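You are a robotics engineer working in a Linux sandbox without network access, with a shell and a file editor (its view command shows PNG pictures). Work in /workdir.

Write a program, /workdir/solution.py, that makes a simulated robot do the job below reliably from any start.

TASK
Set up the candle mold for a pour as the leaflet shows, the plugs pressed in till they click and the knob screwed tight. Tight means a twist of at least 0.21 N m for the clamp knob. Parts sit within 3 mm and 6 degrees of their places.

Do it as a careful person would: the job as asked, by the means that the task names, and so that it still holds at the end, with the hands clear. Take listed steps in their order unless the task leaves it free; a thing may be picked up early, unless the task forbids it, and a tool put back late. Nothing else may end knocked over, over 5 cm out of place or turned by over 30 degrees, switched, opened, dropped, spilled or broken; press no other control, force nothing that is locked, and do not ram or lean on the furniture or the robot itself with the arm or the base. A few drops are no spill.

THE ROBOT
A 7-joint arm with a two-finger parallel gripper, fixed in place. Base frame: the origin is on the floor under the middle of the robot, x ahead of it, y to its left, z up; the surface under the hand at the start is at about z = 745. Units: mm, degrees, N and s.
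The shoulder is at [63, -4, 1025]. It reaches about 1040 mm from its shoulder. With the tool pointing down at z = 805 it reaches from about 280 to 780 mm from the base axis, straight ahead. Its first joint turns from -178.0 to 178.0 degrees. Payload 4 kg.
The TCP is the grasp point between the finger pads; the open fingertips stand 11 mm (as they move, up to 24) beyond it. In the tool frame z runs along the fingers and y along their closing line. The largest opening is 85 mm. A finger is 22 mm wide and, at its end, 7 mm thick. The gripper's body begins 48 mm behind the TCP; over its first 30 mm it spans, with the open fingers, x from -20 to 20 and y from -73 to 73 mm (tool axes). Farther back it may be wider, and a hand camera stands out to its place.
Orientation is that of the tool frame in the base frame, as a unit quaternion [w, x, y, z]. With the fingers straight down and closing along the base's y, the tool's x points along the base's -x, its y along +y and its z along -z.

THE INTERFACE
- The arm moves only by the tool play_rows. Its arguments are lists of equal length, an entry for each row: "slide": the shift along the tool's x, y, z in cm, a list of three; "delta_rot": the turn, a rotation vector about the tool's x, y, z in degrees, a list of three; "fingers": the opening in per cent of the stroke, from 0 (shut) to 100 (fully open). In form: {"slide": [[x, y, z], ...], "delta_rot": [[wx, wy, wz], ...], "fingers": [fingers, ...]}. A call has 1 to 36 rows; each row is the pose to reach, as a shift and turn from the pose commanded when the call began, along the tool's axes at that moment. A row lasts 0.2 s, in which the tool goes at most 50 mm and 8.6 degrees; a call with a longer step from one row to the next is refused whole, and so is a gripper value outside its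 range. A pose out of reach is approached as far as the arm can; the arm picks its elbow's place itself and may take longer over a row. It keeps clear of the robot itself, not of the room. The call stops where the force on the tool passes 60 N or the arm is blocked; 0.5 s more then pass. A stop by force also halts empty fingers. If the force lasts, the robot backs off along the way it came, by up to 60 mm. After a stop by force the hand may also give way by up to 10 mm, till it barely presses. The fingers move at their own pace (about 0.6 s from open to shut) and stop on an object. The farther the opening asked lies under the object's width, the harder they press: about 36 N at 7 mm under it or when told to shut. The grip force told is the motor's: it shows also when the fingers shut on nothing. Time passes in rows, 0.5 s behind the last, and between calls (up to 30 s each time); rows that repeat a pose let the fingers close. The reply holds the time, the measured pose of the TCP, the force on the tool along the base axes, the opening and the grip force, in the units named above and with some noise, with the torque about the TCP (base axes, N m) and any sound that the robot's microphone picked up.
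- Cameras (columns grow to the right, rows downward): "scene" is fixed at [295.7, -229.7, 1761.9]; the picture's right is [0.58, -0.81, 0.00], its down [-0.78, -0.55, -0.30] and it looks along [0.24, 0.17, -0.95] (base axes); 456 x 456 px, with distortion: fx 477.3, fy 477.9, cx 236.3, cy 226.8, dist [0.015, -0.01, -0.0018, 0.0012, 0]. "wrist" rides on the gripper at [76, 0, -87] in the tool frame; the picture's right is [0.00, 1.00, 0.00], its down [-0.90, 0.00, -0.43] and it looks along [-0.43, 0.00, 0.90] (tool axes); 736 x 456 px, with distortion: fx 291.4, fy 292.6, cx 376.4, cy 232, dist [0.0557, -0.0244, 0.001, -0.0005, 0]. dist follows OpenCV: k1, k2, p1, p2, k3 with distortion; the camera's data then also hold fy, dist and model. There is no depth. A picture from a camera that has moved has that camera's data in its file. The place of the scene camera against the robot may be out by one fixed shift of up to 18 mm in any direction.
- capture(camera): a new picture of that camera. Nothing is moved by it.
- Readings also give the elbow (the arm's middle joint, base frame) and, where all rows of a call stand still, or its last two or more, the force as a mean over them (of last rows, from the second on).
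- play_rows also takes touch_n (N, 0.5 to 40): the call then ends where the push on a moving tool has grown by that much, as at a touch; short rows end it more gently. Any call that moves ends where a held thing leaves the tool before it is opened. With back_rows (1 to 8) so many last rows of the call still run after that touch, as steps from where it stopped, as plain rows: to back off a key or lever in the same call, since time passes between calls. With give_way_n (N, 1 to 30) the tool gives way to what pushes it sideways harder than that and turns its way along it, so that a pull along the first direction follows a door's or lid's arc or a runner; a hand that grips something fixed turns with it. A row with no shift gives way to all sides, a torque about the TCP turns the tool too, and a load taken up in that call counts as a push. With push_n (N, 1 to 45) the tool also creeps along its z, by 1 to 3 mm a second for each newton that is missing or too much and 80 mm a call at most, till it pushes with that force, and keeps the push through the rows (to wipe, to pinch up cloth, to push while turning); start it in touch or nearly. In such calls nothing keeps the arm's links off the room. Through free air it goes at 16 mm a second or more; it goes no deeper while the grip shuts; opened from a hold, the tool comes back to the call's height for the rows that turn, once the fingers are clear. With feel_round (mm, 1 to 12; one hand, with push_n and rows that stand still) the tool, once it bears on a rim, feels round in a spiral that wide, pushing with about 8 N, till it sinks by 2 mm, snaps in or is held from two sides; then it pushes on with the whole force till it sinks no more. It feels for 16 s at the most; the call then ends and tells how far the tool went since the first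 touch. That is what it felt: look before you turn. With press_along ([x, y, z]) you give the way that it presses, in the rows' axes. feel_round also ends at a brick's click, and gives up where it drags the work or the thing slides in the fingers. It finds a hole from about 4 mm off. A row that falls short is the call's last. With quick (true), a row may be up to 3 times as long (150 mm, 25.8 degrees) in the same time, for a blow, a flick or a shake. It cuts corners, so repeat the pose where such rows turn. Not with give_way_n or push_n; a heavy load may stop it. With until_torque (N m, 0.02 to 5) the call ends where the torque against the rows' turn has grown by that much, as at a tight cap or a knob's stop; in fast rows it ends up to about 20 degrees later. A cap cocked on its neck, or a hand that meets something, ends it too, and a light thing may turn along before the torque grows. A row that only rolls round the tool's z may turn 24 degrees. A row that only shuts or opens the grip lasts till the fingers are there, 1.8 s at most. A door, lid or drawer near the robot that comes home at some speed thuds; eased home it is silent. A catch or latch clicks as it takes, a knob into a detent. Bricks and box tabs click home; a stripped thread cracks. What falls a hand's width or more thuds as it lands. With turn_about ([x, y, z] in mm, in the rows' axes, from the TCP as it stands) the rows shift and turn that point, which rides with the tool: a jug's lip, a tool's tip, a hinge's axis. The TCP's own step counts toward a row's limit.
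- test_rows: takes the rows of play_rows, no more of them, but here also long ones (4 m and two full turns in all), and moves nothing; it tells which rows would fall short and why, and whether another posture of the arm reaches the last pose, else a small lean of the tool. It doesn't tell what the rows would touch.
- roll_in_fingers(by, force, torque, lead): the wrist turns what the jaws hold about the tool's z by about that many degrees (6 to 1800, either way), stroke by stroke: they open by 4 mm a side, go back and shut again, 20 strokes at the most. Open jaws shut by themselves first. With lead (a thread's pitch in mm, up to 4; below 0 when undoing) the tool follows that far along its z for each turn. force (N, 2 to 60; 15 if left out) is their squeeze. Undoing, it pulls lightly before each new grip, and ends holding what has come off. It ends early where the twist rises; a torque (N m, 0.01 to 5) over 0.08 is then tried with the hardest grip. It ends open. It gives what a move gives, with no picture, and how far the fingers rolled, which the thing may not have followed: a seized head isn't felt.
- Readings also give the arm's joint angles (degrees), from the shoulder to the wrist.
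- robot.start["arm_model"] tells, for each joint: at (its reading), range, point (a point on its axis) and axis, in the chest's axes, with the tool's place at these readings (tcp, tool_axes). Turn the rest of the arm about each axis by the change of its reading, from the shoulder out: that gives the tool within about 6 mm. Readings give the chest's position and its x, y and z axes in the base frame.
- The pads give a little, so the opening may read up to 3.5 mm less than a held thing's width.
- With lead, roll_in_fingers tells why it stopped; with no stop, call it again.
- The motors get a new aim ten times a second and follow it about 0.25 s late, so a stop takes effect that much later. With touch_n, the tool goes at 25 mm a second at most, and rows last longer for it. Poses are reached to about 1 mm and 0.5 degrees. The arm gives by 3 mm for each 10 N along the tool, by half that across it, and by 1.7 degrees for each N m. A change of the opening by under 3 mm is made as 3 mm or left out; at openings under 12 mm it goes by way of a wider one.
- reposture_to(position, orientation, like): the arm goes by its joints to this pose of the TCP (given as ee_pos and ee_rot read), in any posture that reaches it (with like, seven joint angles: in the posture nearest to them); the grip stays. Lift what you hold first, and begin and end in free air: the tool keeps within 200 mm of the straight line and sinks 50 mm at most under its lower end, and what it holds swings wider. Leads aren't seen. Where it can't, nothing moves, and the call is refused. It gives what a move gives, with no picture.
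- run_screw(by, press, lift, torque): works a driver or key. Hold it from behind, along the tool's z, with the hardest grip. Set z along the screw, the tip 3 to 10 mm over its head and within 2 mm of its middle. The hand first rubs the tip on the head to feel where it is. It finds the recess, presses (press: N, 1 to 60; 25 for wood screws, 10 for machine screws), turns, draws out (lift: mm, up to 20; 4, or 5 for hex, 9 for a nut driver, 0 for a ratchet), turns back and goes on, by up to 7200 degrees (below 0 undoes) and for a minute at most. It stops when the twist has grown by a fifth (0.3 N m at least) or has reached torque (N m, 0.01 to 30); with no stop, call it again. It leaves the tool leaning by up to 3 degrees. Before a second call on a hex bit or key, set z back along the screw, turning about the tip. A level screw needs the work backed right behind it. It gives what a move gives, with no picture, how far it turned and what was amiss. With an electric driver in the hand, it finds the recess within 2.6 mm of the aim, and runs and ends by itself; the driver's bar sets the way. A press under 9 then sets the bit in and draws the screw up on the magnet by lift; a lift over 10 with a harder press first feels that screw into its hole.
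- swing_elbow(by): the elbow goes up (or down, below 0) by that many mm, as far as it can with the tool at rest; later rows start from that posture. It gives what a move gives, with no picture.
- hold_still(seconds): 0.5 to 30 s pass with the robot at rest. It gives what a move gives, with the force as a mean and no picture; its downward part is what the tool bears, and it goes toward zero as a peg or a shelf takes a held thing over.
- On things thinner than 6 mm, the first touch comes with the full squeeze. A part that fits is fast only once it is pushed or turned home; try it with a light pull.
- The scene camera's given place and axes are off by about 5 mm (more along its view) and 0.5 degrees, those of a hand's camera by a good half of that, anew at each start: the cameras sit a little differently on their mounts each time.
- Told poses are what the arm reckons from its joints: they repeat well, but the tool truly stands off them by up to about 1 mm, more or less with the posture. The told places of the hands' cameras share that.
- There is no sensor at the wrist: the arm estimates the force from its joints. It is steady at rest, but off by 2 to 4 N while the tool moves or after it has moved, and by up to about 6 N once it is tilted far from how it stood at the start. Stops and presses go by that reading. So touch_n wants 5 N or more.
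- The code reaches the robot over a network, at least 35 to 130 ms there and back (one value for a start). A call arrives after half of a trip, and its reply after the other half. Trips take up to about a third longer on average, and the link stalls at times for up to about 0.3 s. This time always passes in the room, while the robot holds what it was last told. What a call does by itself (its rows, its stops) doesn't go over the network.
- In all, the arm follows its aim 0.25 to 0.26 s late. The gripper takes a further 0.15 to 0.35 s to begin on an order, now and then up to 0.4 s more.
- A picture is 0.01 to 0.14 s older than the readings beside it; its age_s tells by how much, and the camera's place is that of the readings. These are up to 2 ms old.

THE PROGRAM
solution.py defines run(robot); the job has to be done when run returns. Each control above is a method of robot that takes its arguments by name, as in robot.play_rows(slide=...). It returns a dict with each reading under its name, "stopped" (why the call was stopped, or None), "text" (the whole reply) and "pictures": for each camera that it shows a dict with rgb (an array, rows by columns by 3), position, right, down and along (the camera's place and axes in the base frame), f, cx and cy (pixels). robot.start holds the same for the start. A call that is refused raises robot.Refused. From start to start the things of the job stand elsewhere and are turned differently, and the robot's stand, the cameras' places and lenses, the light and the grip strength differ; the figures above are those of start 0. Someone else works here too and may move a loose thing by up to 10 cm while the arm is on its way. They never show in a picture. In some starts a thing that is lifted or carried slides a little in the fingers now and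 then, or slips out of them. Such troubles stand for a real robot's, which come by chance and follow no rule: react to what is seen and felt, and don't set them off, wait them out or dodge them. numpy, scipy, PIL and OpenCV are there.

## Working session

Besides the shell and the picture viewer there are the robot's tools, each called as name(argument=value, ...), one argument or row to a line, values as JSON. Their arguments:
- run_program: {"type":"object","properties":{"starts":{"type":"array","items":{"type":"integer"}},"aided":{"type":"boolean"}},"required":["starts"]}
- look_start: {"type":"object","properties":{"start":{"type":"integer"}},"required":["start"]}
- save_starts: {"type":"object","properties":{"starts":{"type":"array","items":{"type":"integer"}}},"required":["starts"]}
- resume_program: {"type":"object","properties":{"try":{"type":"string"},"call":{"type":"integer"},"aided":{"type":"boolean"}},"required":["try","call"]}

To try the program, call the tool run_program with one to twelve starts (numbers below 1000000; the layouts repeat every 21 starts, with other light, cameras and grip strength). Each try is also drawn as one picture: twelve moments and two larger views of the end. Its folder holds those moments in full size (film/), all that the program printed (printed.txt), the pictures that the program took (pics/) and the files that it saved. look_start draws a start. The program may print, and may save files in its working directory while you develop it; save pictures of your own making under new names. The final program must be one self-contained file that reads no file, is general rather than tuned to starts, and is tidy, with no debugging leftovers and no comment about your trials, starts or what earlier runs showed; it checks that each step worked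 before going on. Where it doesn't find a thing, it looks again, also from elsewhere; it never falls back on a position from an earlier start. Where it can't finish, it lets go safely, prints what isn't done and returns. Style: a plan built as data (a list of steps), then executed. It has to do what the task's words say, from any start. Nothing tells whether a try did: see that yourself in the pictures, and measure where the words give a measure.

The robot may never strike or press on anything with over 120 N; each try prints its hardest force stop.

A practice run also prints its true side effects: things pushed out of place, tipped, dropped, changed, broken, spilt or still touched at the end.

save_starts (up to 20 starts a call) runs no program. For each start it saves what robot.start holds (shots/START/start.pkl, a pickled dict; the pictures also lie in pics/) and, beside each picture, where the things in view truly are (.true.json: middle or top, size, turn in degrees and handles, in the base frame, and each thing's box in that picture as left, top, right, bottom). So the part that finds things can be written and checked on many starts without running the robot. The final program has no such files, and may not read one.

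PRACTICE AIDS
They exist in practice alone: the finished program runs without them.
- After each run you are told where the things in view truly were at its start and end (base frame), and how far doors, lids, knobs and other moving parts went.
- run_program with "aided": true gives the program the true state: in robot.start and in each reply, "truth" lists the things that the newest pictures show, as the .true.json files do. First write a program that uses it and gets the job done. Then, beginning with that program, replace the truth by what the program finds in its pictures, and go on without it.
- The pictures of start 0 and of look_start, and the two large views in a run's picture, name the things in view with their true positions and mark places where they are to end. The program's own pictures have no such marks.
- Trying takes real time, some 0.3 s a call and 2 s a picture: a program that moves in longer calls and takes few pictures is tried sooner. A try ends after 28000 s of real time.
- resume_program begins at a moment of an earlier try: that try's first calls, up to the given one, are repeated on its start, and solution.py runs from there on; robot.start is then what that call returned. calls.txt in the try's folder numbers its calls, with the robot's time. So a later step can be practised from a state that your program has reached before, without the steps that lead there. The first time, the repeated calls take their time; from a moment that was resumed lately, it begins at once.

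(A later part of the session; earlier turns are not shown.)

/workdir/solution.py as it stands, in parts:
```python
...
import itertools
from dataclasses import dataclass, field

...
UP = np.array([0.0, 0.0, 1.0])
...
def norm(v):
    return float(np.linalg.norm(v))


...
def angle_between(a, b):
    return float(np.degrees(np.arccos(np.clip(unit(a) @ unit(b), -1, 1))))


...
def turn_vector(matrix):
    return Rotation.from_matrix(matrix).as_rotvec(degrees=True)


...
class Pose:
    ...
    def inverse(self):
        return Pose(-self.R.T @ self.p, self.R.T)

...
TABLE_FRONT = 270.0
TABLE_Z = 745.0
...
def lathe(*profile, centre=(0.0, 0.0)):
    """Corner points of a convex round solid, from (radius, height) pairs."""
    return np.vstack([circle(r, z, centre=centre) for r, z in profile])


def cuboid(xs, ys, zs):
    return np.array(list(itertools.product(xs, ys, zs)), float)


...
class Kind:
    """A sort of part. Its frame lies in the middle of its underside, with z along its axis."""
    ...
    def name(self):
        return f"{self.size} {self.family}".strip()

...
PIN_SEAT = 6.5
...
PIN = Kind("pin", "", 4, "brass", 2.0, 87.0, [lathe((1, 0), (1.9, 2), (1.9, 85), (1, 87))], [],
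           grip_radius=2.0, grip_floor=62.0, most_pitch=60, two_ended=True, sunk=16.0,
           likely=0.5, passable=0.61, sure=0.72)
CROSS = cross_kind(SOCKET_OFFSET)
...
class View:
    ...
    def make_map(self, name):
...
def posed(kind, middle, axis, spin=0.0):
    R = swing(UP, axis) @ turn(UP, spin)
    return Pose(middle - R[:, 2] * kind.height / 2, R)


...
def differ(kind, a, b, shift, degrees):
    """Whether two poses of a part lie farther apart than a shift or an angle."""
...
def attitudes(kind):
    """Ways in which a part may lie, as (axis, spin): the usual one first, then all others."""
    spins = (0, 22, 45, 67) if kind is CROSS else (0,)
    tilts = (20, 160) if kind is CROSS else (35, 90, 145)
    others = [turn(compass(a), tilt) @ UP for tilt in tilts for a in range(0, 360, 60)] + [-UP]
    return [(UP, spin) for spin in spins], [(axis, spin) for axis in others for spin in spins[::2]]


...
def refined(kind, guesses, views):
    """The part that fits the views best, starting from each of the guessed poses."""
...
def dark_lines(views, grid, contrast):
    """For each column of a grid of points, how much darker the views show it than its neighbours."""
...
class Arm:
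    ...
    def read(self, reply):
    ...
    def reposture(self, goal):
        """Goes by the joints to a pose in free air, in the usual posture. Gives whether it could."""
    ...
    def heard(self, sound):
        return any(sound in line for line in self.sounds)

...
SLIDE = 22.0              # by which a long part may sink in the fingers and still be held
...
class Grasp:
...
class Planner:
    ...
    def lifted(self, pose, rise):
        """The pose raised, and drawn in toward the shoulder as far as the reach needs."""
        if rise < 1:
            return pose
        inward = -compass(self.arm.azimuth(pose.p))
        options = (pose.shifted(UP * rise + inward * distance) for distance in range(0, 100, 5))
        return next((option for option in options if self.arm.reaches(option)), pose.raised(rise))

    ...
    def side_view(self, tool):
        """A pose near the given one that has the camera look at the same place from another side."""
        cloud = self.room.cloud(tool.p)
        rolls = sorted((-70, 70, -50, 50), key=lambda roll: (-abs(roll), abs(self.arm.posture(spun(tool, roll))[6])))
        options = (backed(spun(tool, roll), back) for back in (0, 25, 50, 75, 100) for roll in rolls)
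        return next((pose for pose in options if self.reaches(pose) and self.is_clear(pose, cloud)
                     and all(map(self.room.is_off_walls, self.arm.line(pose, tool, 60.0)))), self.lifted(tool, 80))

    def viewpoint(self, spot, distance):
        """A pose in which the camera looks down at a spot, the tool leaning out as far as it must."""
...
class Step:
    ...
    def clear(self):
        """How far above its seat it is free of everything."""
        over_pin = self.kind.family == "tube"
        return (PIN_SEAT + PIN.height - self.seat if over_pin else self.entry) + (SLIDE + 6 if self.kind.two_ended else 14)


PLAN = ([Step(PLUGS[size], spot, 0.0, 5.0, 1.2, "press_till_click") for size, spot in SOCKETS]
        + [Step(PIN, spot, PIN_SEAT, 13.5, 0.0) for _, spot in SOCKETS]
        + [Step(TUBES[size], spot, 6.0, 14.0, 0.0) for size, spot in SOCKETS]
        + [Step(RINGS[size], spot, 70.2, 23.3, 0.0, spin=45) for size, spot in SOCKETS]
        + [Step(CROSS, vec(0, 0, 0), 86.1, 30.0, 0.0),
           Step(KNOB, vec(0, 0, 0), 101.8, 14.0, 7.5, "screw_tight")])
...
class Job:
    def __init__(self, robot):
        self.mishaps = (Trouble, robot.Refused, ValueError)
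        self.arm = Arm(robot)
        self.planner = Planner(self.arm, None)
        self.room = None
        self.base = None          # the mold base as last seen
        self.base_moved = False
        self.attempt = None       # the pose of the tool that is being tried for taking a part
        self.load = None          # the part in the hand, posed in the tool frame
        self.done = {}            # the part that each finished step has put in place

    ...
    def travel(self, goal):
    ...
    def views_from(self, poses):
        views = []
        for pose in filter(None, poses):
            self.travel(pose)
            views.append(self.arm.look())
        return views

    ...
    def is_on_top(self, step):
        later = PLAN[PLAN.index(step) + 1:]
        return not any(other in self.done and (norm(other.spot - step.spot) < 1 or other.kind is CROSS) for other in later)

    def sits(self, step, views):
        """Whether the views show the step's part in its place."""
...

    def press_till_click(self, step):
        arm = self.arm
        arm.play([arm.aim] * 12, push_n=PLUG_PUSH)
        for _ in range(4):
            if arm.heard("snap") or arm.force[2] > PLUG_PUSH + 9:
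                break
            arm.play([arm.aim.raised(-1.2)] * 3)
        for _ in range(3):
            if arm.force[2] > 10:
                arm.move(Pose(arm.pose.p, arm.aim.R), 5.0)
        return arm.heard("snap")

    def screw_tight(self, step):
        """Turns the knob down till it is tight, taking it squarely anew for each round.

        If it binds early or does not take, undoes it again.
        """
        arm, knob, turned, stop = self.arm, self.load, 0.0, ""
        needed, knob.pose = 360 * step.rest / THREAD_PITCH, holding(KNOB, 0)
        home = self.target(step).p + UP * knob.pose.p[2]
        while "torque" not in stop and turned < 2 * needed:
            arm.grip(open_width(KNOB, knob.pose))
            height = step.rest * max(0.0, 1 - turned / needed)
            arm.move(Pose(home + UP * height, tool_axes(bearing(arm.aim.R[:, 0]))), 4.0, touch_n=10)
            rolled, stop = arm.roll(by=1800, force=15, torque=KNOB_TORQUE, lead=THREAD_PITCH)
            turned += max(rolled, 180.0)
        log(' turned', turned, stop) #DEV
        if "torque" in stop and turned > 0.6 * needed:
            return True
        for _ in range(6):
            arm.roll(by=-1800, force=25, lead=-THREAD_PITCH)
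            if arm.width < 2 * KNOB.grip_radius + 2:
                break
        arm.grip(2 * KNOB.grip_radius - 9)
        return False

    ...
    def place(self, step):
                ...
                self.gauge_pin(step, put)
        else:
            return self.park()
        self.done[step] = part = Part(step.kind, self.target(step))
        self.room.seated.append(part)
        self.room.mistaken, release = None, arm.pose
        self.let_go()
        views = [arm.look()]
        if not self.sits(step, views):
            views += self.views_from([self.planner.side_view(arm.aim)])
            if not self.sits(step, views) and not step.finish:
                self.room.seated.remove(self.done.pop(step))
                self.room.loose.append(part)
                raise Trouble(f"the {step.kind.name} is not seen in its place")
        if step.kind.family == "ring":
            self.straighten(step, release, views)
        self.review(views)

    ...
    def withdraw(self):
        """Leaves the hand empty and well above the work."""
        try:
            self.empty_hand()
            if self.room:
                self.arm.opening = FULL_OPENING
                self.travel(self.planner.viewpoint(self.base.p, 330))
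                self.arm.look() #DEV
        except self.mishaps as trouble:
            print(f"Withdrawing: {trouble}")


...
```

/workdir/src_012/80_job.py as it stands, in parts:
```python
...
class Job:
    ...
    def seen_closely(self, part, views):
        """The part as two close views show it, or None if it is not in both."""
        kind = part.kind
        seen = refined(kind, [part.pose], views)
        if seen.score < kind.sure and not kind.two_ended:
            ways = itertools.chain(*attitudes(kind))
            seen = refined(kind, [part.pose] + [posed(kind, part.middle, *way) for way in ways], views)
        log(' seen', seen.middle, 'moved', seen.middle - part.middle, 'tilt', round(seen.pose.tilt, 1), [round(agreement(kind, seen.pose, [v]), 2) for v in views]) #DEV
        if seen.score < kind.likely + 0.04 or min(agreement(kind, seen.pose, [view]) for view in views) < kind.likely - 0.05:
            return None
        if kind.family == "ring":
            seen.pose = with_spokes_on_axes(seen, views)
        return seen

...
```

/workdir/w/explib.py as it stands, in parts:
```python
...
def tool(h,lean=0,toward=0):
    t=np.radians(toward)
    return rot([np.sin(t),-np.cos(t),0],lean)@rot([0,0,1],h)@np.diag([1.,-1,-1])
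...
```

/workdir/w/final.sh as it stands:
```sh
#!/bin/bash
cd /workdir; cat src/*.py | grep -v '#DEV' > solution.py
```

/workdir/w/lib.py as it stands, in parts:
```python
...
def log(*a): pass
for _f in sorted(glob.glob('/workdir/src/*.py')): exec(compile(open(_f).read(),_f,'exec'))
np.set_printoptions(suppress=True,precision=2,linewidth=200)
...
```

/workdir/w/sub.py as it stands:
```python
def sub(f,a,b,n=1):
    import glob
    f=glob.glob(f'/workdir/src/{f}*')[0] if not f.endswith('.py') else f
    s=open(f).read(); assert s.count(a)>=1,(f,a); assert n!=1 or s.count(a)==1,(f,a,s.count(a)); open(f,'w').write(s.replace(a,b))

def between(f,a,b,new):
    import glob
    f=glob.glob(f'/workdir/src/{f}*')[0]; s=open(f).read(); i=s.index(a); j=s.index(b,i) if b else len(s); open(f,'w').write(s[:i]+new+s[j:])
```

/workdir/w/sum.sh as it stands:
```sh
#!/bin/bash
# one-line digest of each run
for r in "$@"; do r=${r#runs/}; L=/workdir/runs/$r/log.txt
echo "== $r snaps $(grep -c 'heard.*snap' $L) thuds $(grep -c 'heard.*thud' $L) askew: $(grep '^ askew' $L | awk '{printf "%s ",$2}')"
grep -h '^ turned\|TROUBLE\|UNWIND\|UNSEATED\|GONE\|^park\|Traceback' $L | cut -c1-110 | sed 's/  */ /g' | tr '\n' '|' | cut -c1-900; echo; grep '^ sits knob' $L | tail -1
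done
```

run_program(
  starts=[3001,3004,3008,3013],
)

```text
start 3001: the program ran to its end; ended at 918 s after 430 calls; force stops 0; side effects: none; picture: runs/023_start3001/film.png
truly, at the start (base frame, mm): wick pin middle [710.0, 6.0, 797.0], turned -90.0 degrees; wide mold tube middle [662.0, 324.0, 789.0], turned 53.0 degrees; wide centering ring middle [396.0, 103.0, 753.0], turned 67.0 degrees; wick pin middle [710.0, -34.0, 797.0], turned -90.0 degrees; slim mold tube middle [626.0, 259.0, 789.0], turned 174.0 degrees; slim centering ring middle [565.0, -38.0, 762.0], turned -138.0 degrees; wick pin middle [710.0, -74.0, 797.0], turned -90.0 degrees; slim mold tube middle [620.0, 496.0, 789.0], turned -60.0 degrees; slim centering ring middle [470.0, -67.0, 757.0], turned -166.0 degrees; wick pin middle [710.0, -114.0, 797.0], turned -90.0 degrees; wide mold tube middle [732.0, 487.0, 789.0], turned 11.0 degrees; wide centering ring middle [712.0, 65.0, 762.0], turned -39.0 degrees; clamp cross middle [600.0, -187.0, 762.0], turned 7.0 degrees; wide mold plug middle [420.0, 201.0, 755.0], turned -116.0 degrees; slim mold plug middle [598.0, 416.0, 764.0], turned 18.0 degrees; slim mold plug middle [716.0, 165.0, 764.0], turned 159.0 degrees
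truly, at the end (base frame, mm): wick pin middle [619.0, 179.0, 816.0], turned -75.0 degrees; wide mold tube middle [619.0, 179.0, 807.0], turned 91.0 degrees; wide centering ring middle [541.0, 102.0, 844.0], turned 89.0 degrees; wick pin middle [542.0, 102.0, 816.0], turned -76.0 degrees; slim mold tube middle [541.0, 179.0, 807.0], turned 136.0 degrees; slim centering ring middle [541.0, 179.0, 844.0], turned 180.0 degrees; wick pin middle [542.0, 179.0, 816.0], turned -121.0 degrees; slim mold tube middle [619.0, 102.0, 807.0], turned 1.0 degrees; slim centering ring middle [619.0, 102.0, 844.0], turned -179.0 degrees; wick pin middle [619.0, 102.0, 816.0], turned -82.0 degrees; wide mold tube middle [541.0, 102.0, 807.0], turned 48.0 degrees; wide centering ring middle [619.0, 179.0, 844.0], turned 0.0 degrees; clamp cross middle [580.0, 140.0, 860.0], turned 90.0 degrees; wide mold plug middle [619.0, 179.0, 776.0], turned -48.0 degrees; slim mold plug middle [542.0, 179.0, 776.0], turned -15.0 degrees; slim mold plug middle [619.0, 102.0, 776.0], turned 137.0 degrees
The mold is set up.

start 3004: the program ran to its end; ended at 997 s after 483 calls; force stops 0; side effects: none; picture: runs/023_start3004/film.png
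truly, at the start (base frame, mm): wick pin middle [760.0, -44.0, 797.0], turned -90.0 degrees; wide mold tube middle [766.0, 229.0, 789.0], turned 1.0 degrees; wide centering ring middle [468.0, 44.0, 753.0], turned -108.0 degrees; wick pin middle [760.0, -84.0, 797.0], turned -90.0 degrees; slim mold tube middle [783.0, 71.0, 789.0], turned 123.0 degrees; slim centering ring middle [665.0, -45.0, 762.0], turned -90.0 degrees; slim mold tube middle [652.0, 412.0, 789.0], turned 35.0 degrees; slim centering ring middle [547.0, -257.0, 762.0], turned 75.0 degrees; wick pin middle [760.0, -164.0, 797.0], turned -90.0 degrees; wide mold tube middle [769.0, 457.0, 789.0], turned 83.0 degrees; wide centering ring middle [665.0, -115.0, 762.0], turned -90.0 degrees; clamp cross middle [638.0, -316.0, 759.0], turned -81.0 degrees; wide mold plug middle [541.0, 231.0, 764.0], turned -60.0 degrees; slim mold plug middle [581.0, 379.0, 764.0], turned -34.0 degrees; slim mold plug middle [624.0, 223.0, 764.0], turned -47.0 degrees; wide mold plug middle [665.0, 295.0, 764.0], turned -90.0 degrees
truly, at the end (base frame, mm): wick pin middle [669.0, 129.0, 816.0], turned -120.0 degrees; wide mold tube middle [668.0, 129.0, 807.0], turned -125.0 degrees; wide centering ring middle [592.0, 52.0, 844.0], turned -90.0 degrees; wick pin middle [592.0, 52.0, 816.0], turned -82.0 degrees; slim mold tube middle [592.0, 129.0, 807.0], turned 123.0 degrees; slim centering ring middle [669.0, 51.0, 844.0], turned 0.0 degrees; wick pin middle [592.0, 129.0, 816.0], turned -82.0 degrees; slim mold tube middle [668.0, 52.0, 807.0], turned 142.0 degrees; slim centering ring middle [591.0, 129.0, 844.0], turned 89.0 degrees; wick pin middle [669.0, 52.0, 816.0], turned -90.0 degrees; wide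 mold tube middle [592.0, 52.0, 807.0], turned 129.0 degrees; wide centering ring middle [668.0, 128.0, 844.0], turned 0.0 degrees; clamp cross middle [630.0, 90.0, 860.0], turned 0.0 degrees; wide mold plug middle [669.0, 129.0, 776.0], turned -91.0 degrees; slim mold plug middle [669.0, 52.0, 776.0], turned -66.0 degrees; slim mold plug middle [592.0, 129.0, 776.0], turned -64.0 degrees
step 12 (slim tube): the slim tube is not in the fingers
The mold is set up.

start 3008: the program ran to its end; ended at 948 s after 460 calls; force stops 0; side effects: none; picture: runs/023_start3008/film.png
truly, at the start (base frame, mm): wick pin middle [710.0, 156.0, 797.0], turned -90.0 degrees; wide mold tube middle [697.0, 344.0, 789.0], turned 84.0 degrees; wide centering ring middle [540.0, 155.0, 762.0], turned -90.0 degrees; wick pin middle [710.0, 116.0, 797.0], turned -90.0 degrees; slim mold tube middle [739.0, 224.0, 789.0], turned 166.0 degrees; slim centering ring middle [656.0, 167.0, 762.0], turned 28.0 degrees; wick pin middle [710.0, 76.0, 797.0], turned -90.0 degrees; slim mold tube middle [591.0, 559.0, 789.0], turned 139.0 degrees; slim centering ring middle [536.0, 43.0, 762.0], turned -17.0 degrees; wick pin middle [710.0, 36.0, 797.0], turned -90.0 degrees; wide mold tube middle [707.0, 637.0, 789.0], turned -115.0 degrees; wide centering ring middle [652.0, 90.0, 762.0], turned -55.0 degrees; clamp cross middle [531.0, -62.0, 762.0], turned 159.0 degrees; wide mold plug middle [402.0, 283.0, 755.0], turned -32.0 degrees; slim mold plug middle [571.0, 659.0, 764.0], turned 69.0 degrees; slim mold plug middle [743.0, 406.0, 764.0], turned -90.0 degrees
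truly, at the end (base frame, mm): wick pin middle [619.0, 329.0, 816.0], turned -82.0 degrees; wide mold tube middle [619.0, 328.0, 807.0], turned -56.0 degrees; wide centering ring middle [542.0, 251.0, 844.0], turned 0.0 degrees; wick pin middle [542.0, 252.0, 816.0], turned -98.0 degrees; slim mold tube middle [542.0, 329.0, 807.0], turned 148.0 degrees; slim centering ring middle [619.0, 252.0, 844.0], turned -1.0 degrees; wick pin middle [542.0, 329.0, 816.0], turned -105.0 degrees; slim mold tube middle [619.0, 252.0, 807.0], turned -177.0 degrees; slim centering ring middle [542.0, 328.0, 844.0], turned 0.0 degrees; wick pin middle [619.0, 252.0, 816.0], turned -98.0 degrees; wide mold tube middle [542.0, 251.0, 807.0], turned -173.0 degrees; wide centering ring middle [620.0, 329.0, 844.0], turned -89.0 degrees; clamp cross middle [580.0, 290.0, 860.0], turned 180.0 degrees; wide mold plug middle [619.0, 329.0, 776.0], turned -76.0 degrees; slim mold plug middle [619.0, 252.0, 776.0], turned 71.0 degrees; slim mold plug middle [542.0, 329.0, 776.0], turned -48.0 degrees
The mold is set up.

start 3013: the program ran to its end; ended at 1027 s after 511 calls; force stops 0; side effects: none; picture: runs/023_start3013/film.png
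truly, at the start (base frame, mm): wick pin middle [710.0, 6.0, 797.0], turned -90.0 degrees; wide mold tube middle [700.0, 345.0, 789.0], turned -90.0 degrees; wide centering ring middle [411.0, 81.0, 753.0], turned 95.0 degrees; slim mold tube middle [663.0, 265.0, 789.0], turned 12.0 degrees; slim centering ring middle [726.0, 194.0, 762.0], turned 91.0 degrees; slim mold tube middle [396.0, 365.0, 780.0], turned 177.0 degrees; slim centering ring middle [486.0, -104.0, 762.0], turned -54.0 degrees; wide mold tube middle [811.0, 411.0, 768.0], turned 90.0 degrees; wide centering ring middle [654.0, -30.0, 762.0], turned -57.0 degrees; clamp cross middle [561.0, -202.0, 762.0], turned -17.0 degrees; wide mold plug middle [649.0, 457.0, 764.0], turned -68.0 degrees; slim mold plug middle [542.0, 441.0, 764.0], turned 153.0 degrees; slim mold plug middle [705.0, 97.0, 764.0], turned -26.0 degrees; wide mold plug middle [594.0, 353.0, 764.0], turned -106.0 degrees; clamp knob middle [743.0, -230.0, 763.0], turned -128.0 degrees; mold base middle [580.0, 140.0, 818.0], turned -90.0 degrees
truly, at the end (base frame, mm): wick pin middle [619.0, 179.0, 816.0], turned -76.0 degrees; wide mold tube middle [619.0, 179.0, 807.0], turned 127.0 degrees; wide centering ring middle [542.0, 102.0, 844.0], turned -179.0 degrees; wick pin middle [542.0, 102.0, 816.0], turned -83.0 degrees; slim mold tube middle [619.0, 101.0, 807.0], turned -36.0 degrees; slim centering ring middle [619.0, 101.0, 844.0], turned 0.0 degrees; wick pin middle [542.0, 179.0, 816.0], turned -91.0 degrees; slim mold tube middle [542.0, 178.0, 807.0], turned 133.0 degrees; slim centering ring middle [542.0, 178.0, 844.0], turned -90.0 degrees; wick pin middle [619.0, 102.0, 816.0], turned -146.0 degrees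; wide mold tube middle [541.0, 102.0, 807.0], turned -16.0 degrees; wide centering ring middle [618.0, 179.0, 844.0], turned -89.0 degrees; clamp cross middle [580.0, 140.0, 860.0], turned 0.0 degrees; wide mold plug middle [542.0, 102.0, 776.0], turned -15.0 degrees; slim mold plug middle [542.0, 179.0, 776.0], turned 109.0 degrees; slim mold plug middle [619.0, 102.0, 776.0], turned -43.0 degrees
step 8 (pin): the pin is not in the fingers
step 10 (wide tube): the wide tube is not in the fingers
The mold is set up.
```

```bash
cd /workdir; bash w/sum.sh runs/023_*; for r in runs/023_*; do echo $r; sed -n '/STAGED/,/step 18/p' $r/log.txt | grep -v '^  #' | grep -v '^ base\|^ still' | cut -c1-120; done
```

```text
== 023_start3001 snaps 4 thuds 0 askew: 0.0 -1.0 0.0 1.0 
park knob [ 657.94 -199.31 782.45]| turned 2180.0 the twist at the wrist rose to the torque asked for|

 sits knob 1 [ 0.97 -0.15  0.  ] 0.0 0.68
== 023_start3004 snaps 4 thuds 1 askew: 0.0 0.0 0.0 0.0 
TROUBLE the slim tube is not in the fingers|park slim tube [649.04 255.77 785.37]|park slim tube [645.23 279.3 806.32]|park knob [ 670.34 -209.82 784.42]| turned 2173.0 the twist at the wrist rose to the torque asked for|

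 sits knob 1 [0.12 0.17 0.  ] 0.0 0.7
== 023_start3008 snaps 4 thuds 0 askew: 1.0 0.0 0.0 -1.0 
park slim plug [559.05 408.27 786.08]|park slim plug [521.7 444.94 785.83]|park wide tube [534.05 430.9 809.96]|park wide tube [536.62 431.43 806.28]| turned 2173.0 the twist at the wrist rose to the torque asked for|

 sits knob 1 [0.38 0.26 0.  ] 0.0 0.83
== 023_start3013 snaps 4 thuds 0 askew: 1.0 1.0 8.0 0.0 0.0 
TROUBLE the pin is not in the fingers|TROUBLE the wide tube is not in the fingers|park wide tube [520.22 -6.76 808.18]|park knob [ 659.28 -199.68 783.63]| turned 2150.0 the twist at the wrist rose to the torque asked for|

 sits knob 1 [0.85 0.49 0.  ] 0.0 0.71
runs/023_start3001
STAGED spin
 slid? [-0.36  0.   -0.  ] 0.72
 in hand [-0.36  0.   -0.  ] 0.0 0.13 0.72
 in hand [-0.01 -0.   -0.  ] 0.0 0.73 0.73
 touched at [ 0.45  0.15 -0.24]
 sits cross 1 [0.59 0.14 0.  ] 0.0 0.64
rescan 1 17 knob [ 754. -185.  762.] t0 0.68
STEP step 18 (knob) calls 388 time 670.8
runs/023_start3004
STAGED spin
 slid? [ 0.47 -0.    0.  ] 0.66
 in hand [ 0.47 -0.    0.  ] 0.0 0.14 0.66
 in hand [ 0. -0. -0.] 0.0 0.72 0.72
 touched at [ 0.44 -0.11  1.19]
 sits cross 1 [-0.27 -0.44  0.  ] 0.0 0.66
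rescan 1 17 knob [ 731. -321.  754.] t0 0.89
STEP step 18 (knob) calls 440 time 752.9
runs/023_start3008
STAGED spin
 slid? [0.34 0.   0.  ] 0.7
 in hand [0.34 0.   0.  ] 0.0 0.1 0.7
 in hand [ 0.01 -0.   -0.  ] 0.0 0.7 0.7
 touched at [ 0.2   0.32 -0.32]
 sits cross 1 [0.73 0.08 0.  ] 0.0 0.72
rescan 1 17 knob [764.  34. 763.] t0 0.73
STEP step 18 (knob) calls 430 time 725.6
runs/023_start3013
STAGED spin
 slid? [ 0.08 -0.   -0.  ] 0.71
 in hand [ 0.08 -0.   -0.  ] 0.0 0.12 0.71
 in hand [0.09 0.   0.  ] 0.0 0.71 0.71
 touched at [0.85 0.2  0.15]
 sits cross 1 [ 0.35 -0.35  0.  ] 0.0 0.7
rescan 1 17 knob [ 744. -230.  763.] t0 0.85
STEP step 18 (knob) calls 467 time 786.7
```

```bash
cd /workdir; w/final.sh; awk 'length>122 {print NR": "$0}' solution.py; python - <<'EOF'
import ast,re,collections
src=open('/workdir/solution.py').read(); t=ast.parse(src)
names=collections.Counter()
for n in ast.walk(t):
    if isinstance(n,ast.Name) and isinstance(n.ctx,ast.Load): names[n.id]+=1
    if isinstance(n,ast.Attribute) and isinstance(n.ctx,ast.Load): names[n.attr]+=1
    if isinstance(n,ast.Constant) and isinstance(n.value,str): names[n.value]+=1
for n in ast.walk(t):
    if isinstance(n,(ast.FunctionDef,ast.ClassDef)) and not names[n.name] and not n.name.startswith('__'): print('unused def',n.name)
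    if isinstance(n,ast.Attribute) and isinstance(n.ctx,ast.Store) and not names[n.attr]: print('unused attr',n.attr)
    if isinstance(n,(ast.Import,ast.ImportFrom)):
        for a in n.names:
            if not names[a.asname or a.name]: print('unused import',a.name)
for n in t.body:
    if isinstance(n,ast.Assign):
        for x in ast.walk(n.targets[0]):
            if isinstance(x,ast.Name) and not names[x.id]: print('unused const',x.id)
for f in ast.walk(t):
    if isinstance(f,ast.FunctionDef):
        loads={n.id for n in ast.walk(f) if isinstance(n,ast.Name) and isinstance(n.ctx,ast.Load)}
        st={n.id for n in ast.walk(f) if isinstance(n,ast.Name) and isinstance(n.ctx,ast.Store)}|{a.arg for a in f.args.args}
        u=st-loads-{'_','self'}
        if u: print(f.name,'unused',u)
import builtins
defined=set(dir(builtins))|{n.id for n in ast.walk(t) if isinstance(n,ast.Name) and isinstance(n.ctx,ast.Store)}|{n.name for n in ast.walk(t) if isinstance(n,(ast.FunctionDef,ast.ClassDef))}|{a.arg for n in ast.walk(t) if isinstance(n,ast.arguments) for a in n.args+[x for x in (n.vararg,n.kwarg) if x]}|{a.asname or a.name for n in ast.walk(t) if isinstance(n,(ast.Import,ast.ImportFrom)) for a in n.names}|{n.name for n in ast.walk(t) if isinstance(n,ast.ExceptHandler)}
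print('undefined',{n.id for n in ast.walk(t) if isinstance(n,ast.Name)}-defined)
EOF
grep -n '#' solution.py | grep -v '# --' | cut -c1-170
```

```text
230: KNOB = Kind("knob", "", 1, "black", 16.0, 18.0, [lathe((15, 4.4), (16, 5.4), (16, 16.5), (14.6, 18)), lathe((8, 0), (8, 5))],
321:             self.maps[name] = np.round(255 * self.make_map(name)).astype(np.uint16 if name in ("rgb", "light") else np.uint8)
977:     grid = cuboid(np.arange(TABLE_FRONT + 50, base.p[0] + 200, 4.0), base.p[1] + aside, (TABLE_Z,)).reshape(-1, len(aside), 3)
1435:         mishaps = sum(norm(tool.p - other.p) < 15 and norm(turn_vector(other.R.T @ tool.R)) < 18 for other in self.unlucky)
1458:                     cost = 0.5 * abs(pitch) + 0.1 * angle_between(tool.axis, -UP) + 20 * abs(tool.R[2, 1]) + 0.3 * abs(shift)
1459:                     yield from (Grasp(tool, tool.inverse() * frame, pitch, cost + 30 * tight, tight) for tight in (False, True))
1620:         return (PIN_SEAT + PIN.height - self.seat if over_pin else self.entry) + (SLIDE + 6 if self.kind.two_ended else 14)
1772:                 if seen.score < 0.25 or seen.score > seen.kind.likely and differ(seen.kind, seen.pose, part.pose, 6.0, 9.0):
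1817:         return not any(other in self.done and (norm(other.spot - step.spot) < 1 or other.kind is CROSS) for other in later)
1827:         return score > (0.3 if len(views) > 1 else 0.5) and not differ(kind, pose, target, 5.0 if kind is PIN else 2.7, 5.5)
1838:                 options.append(refined(kind, [posed(kind, part.middle, *way) for way in itertools.chain(*attitudes(kind))], views))
unused import field
press_till_click unused {'step'}
undefined set()
143:    facing: int           # +1 on the top face, -1 on the underside
144:    outward: int          # +1 brighter outside, -1 darker outside
156:    solids: list                # convex pieces, as corner points
158:    grip_radius: float          # of the cylinder that the fingers take
159:    grip_floor: float           # the fingertips stay above this height
160:    most_pitch: float           # how far the tool may lean against its axis while fitting it
161:    period: float = 0.0         # degrees after which it looks the same; 0 if it is round
163:    soft: bool = False          # whether the grip squashes it
164:    sunk: float = 0.0           # how much of its foot is out of sight where it stands
165:    likely: float = 0.4         # the agreement with the views at which it may be there,
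166:    passable: float = 0.44      # which a close look has to reach,
167:    sure: float = 0.62          # and at which it is there
211:# The mold base. Its frame lies on the plate, at the post; the wide sockets are on its x axis.
257:HAND_BOXES = [((-20, -40, -100), (20, 40, -48)),       # palm
258:              ((-58, -22, -112), (-20, 22, -62)),      # box behind the palm
259:              ((40, -20, -128), (108, 20, -76)),       # camera
260:              ((40, -48, -185), (92, 48, -125)),       # the arm's own camera housing
261:              ((-47, -32, -350), (47, 32, -92)),       # wrist
354:STEP = 0.5      # pixels between the samples across an edge
904:FARTHEST = 1060.0                         # nothing farther from the robot is taken for a part
907:LEAFLET_RULES = (-201, -67, 67, 201)      # the upright lines between its panels, from its middle
1020:        self.mistaken = None      # a kind of which one of the known parts may be something else
1352:CRUISING_HEIGHT = 95.0    # of the empty hand above the table, over any part that may stand there
1353:SLIDE = 22.0              # by which a long part may sink in the fingers and still be held
1354:UPRIGHT_PITCH = 52        # up to this pitch in the hand, a part can be stood on the table
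1407:    hold: Pose            # the part in the tool frame
1410:    tight: bool           # whether the fingers open barely wider than the part, and may graze other things
1418:        self.unlucky = []         # poses of the tool that have led to trouble
1606:    spot: np.ndarray      # where it goes, in the frame of the mold base
1607:    seat: float           # the height of its underside above the plate when it is home
1608:    entry: float          # how far above that it first meets what it goes into or onto
1609:    rest: float           # how far above that it comes to rest by itself
1610:    finish: str = ""      # the method of Job that brings it home from there
1631:FREE_AIR = 1050.0         # the height at which the hand may swing about
1636:# Spots to look at, from the mold base: the first round, and a wider one for what that one missed.
1639:SOCKET_VIEWS = ((-135, 0), (-85, 22), (-30, -12), (30, 22), (85, -12), (135, 8))      # heading, lean
1640:TABLE_SPOTS = [vec(600, y, MAT_Z) for y in (150, 350, -50, -250, 500)]                # to look for the base
1662:        self.base = None          # the mold base as last seen
1664:        self.attempt = None       # the pose of the tool that is being tried for taking a part
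1665:        self.load = None          # the part in the hand, posed in the tool frame
1666:        self.done = {}            # the part that each finished step has put in place
```

```bash
cd /workdir; tail -12 runs/023_start3001/calls.txt | cut -c1-260; grep -c . runs/023_start3001/calls.txt; grep -i -m3 'snap\|click' runs/023_start3001/calls.txt | cut -c1-200; grep 'roll_in' runs/023_start3001/log.txt | cut -c1-520; ls runs/023_start3001/pics | tail -4
```

```text
419 784.4 s play_rows
420 785.2 s play_rows
421 845.3 s roll_in_fingers
422 846.9 s play_rows
423 847.7 s play_rows
424 911.9 s roll_in_fingers
425 913.4 s play_rows
426 914.6 s play_rows
427 914.8 s capture
428 916.1 s play_rows
429 918.1 s play_rows
430 918.3 s capture
430
  #418 roll_in_fingers 0 {'by': 1800, 'force': 15, 'torque': 0.32, 'lead': 1.25} t=782.8 p=[580.9, 140.1, 901.6] F=[-0.3, -0.6, 0.7] M=[0.02, 0.06, -0.06] w=47.5 g=0.0 J=[39, 44, 45, 80, -31, 69, -171] mean force: [-0.36, -0.55, 0.62] | fingers rolled: 920.0 | strokes: 6
  #421 roll_in_fingers 0 {'by': 1800, 'force': 15, 'torque': 0.32, 'lead': 1.25} t=845.3 p=[581.1, 140.3, 899.4] F=[-0.6, 0.7, 0.2] M=[-0.27, 0.09, -0.17] w=47.5 g=0.2 J=[39, 43, 45, 81, -31, 68, -171] mean force: [-0.64, 0.68, 0.31] | fingers rolled: 720.0 | strokes: 5
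  #424 roll_in_fingers 0 {'by': 1800, 'force': 15, 'torque': 0.32, 'lead': 1.25} t=911.9 p=[580.4, 139.9, 897.6] F=[-0.3, 0.3, 0.4] M=[-0.1, 0.08, -0.17] w=47.5 g=0.1 J=[16, 38, 2, 80, -2, 62, -26] mean force: [-0.29, 0.28, 0.41] | fingers rolled: 540.0 | strokes: 6 | stopped: the twist at the wrist rose to the torque asked for
476_wrist.json
476_wrist.png
479_wrist.json
479_wrist.png
```

```bash
cd /workdir; cp -r src src_023; cat > w/e.py <<'EOF'
exec(open('/workdir/w/sub.py').read())
sub('00','from dataclasses import dataclass, field','from dataclasses import dataclass')
sub('20','''KNOB = Kind("knob", "", 1, "black", 16.0, 18.0, [lathe((15, 4.4), (16, 5.4), (16, 16.5), (14.6, 18)), lathe((8, 0), (8, 5))],
''','''KNOB = Kind("knob", "", 1, "black", 16.0, 18.0,
            [lathe((15, 4.4), (16, 5.4), (16, 16.5), (14.6, 18)), lathe((8, 0), (8, 5))],
''')
sub('30','''            self.maps[name] = np.round(255 * self.make_map(name)).astype(np.uint16 if name in ("rgb", "light") else np.uint8)
''','''            depth = np.uint16 if name in ("rgb", "light") else np.uint8
            self.maps[name] = np.round(255 * self.make_map(name)).astype(depth)
''')
import glob
def sub_any(a,b):
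    fs=[f for f in glob.glob('/workdir/src/*.py') if a in open(f).read()]
    assert len(fs)==1,(a,fs); sub(fs[0],a,b)
sub_any('''    grid = cuboid(np.arange(TABLE_FRONT + 50, base.p[0] + 200, 4.0), base.p[1] + aside, (TABLE_Z,)).reshape(-1, len(aside), 3)
    dark = dark_lines(views, grid, 0.2)
''','''    grid = cuboid(np.arange(TABLE_FRONT + 50, base.p[0] + 200, 4.0), base.p[1] + aside, (TABLE_Z,))
    dark = dark_lines(views, grid.reshape(-1, len(aside), 3), 0.2)
''')
sub_any('''        mishaps = sum(norm(tool.p - other.p) < 15 and norm(turn_vector(other.R.T @ tool.R)) < 18 for other in self.unlucky)
''','''        mishaps = sum(norm(tool.p - other.p) < 15 and norm(turn_vector(other.R.T @ tool.R)) < 18
                      for other in self.unlucky)
''')
sub_any('''                    cost = 0.5 * abs(pitch) + 0.1 * angle_between(tool.axis, -UP) + 20 * abs(tool.R[2, 1]) + 0.3 * abs(shift)
                    yield from (Grasp(tool, tool.inverse() * frame, pitch, cost + 30 * tight, tight) for tight in (False, True))
''','''                    cost = (0.5 * abs(pitch) + 0.1 * angle_between(tool.axis, -UP)
                            + 20 * abs(tool.R[2, 1]) + 0.3 * abs(shift))
                    for tight in (False, True):
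                        yield Grasp(tool, tool.inverse() * frame, pitch, cost + 30 * tight, tight)
''')
sub_any('''        over_pin = self.kind.family == "tube"
        return (PIN_SEAT + PIN.height - self.seat if over_pin else self.entry) + (SLIDE + 6 if self.kind.two_ended else 14)
''','''        top = PIN_SEAT + PIN.height - self.seat if self.kind.family == "tube" else self.entry
        return top + (SLIDE + 6 if self.kind.two_ended else 14)
''')
sub_any('''                if seen.score < 0.25 or seen.score > seen.kind.likely and differ(seen.kind, seen.pose, part.pose, 6.0, 9.0):
''','''                moved = seen.score > seen.kind.likely and differ(seen.kind, seen.pose, part.pose, 6.0, 9.0)
                if moved or seen.score < 0.25:
''')
sub_any('''        later = PLAN[PLAN.index(step) + 1:]
        return not any(other in self.done and (norm(other.spot - step.spot) < 1 or other.kind is CROSS) for other in later)
''','''        later = [other for other in PLAN[PLAN.index(step) + 1:] if other in self.done]
        return not any(norm(other.spot - step.spot) < 1 or other.kind is CROSS for other in later)
''')
sub_any('''        return score > (0.3 if len(views) > 1 else 0.5) and not differ(kind, pose, target, 5.0 if kind is PIN else 2.7, 5.5)
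''','''        off = differ(kind, pose, target, 5.0 if kind is PIN else 2.7, 5.5)
        return score > (0.3 if len(views) > 1 else 0.5) and not off
''')
sub_any('''                options.append(refined(kind, [posed(kind, part.middle, *way) for way in itertools.chain(*attitudes(kind))], views))
''','''                ways = itertools.chain(*attitudes(kind))
                options.append(refined(kind, [posed(kind, part.middle, *way) for way in ways], views))
''')
sub('80','''        if not self.sits(step, views):
            views += self.views_from([self.planner.side_view(arm.aim)])
            if not self.sits(step, views) and not step.finish:
''','''        if not step.finish and not self.sits(step, views):
            views += self.views_from([self.planner.side_view(arm.aim)])
            if not self.sits(step, views):
''')
sub('80','''        if "torque" in stop and turned > 0.6 * needed:
            return True
''','''        if "torque" in stop and turned > 0.6 * needed:
            print(f"The knob is tight after {turned / 360:.1f} turns.")
            return True
''')
sub('80','''(Trouble, robot.Refused, ValueError)''','''(Trouble, robot.Refused, ValueError, IndexError, cv2.error)''')
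sub('80','''                self.travel(self.planner.viewpoint(self.base.p, 330))
''','''                self.travel(self.planner.viewpoint(self.base.p, 330) or self.planner.lifted(self.arm.aim, 150))
''')
sub('80','''    finish: str = ""      # the method of Job that brings it home from there
''','''    finish: str = ""      # the method of Job that brings it home from there and tells whether it did
''')
sub('80','''    def press_till_click(self, step):
        arm = self.arm
''','''    def press_till_click(self, _):
        """Pushes a plug home. Gives whether its click was heard."""
        arm = self.arm
''')
sub('80','''        If it binds early or does not take, undoes it again.
''','''        If it binds early or does not take, undoes it again. Gives whether it is tight.
''')
EOF
python w/e.py && w/final.sh && python -c "import solution" && grep -n '[^.]log(\|_tb\|DEV' solution.py; awk 'length>122' solution.py | wc -l; sed -n '/def survey/,/def rescan/p' solution.py | head -12
```

```text
0
    def survey(self):
        """Finds the mold base, sets the camera right by it, and finds all that stands round it."""
        arm, table = self.arm, Chart((TABLE_FRONT, -600), (950, 800))
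        first = self.planner.viewpoint(TABLE_SPOTS[0], 380)
        if self.room or not arm.reposture(first):
            self.travel(first)
        self.room = self.planner.room = None
        for spot in TABLE_SPOTS:
            base = find_base(table, self.views_of([spot], 380))
            if not base:
                continue
            headings = [arm.azimuth(base.p) + heading for heading, _ in SOCKET_VIEWS]
```

```bash
cd /workdir; python - <<'EOF'
exec(open('/workdir/w/sub.py').read())
sub('80','''        if self.room or not arm.reposture(first):
''','''        if first and (self.room or not arm.reposture(first)):
''')
EOF
w/final.sh && python -c "import solution" && md5sum solution.py && cp solution.py w/final_024.py
```

```text
7f6ecd2b5b01a13630d2f3c919e884d8  solution.py
```

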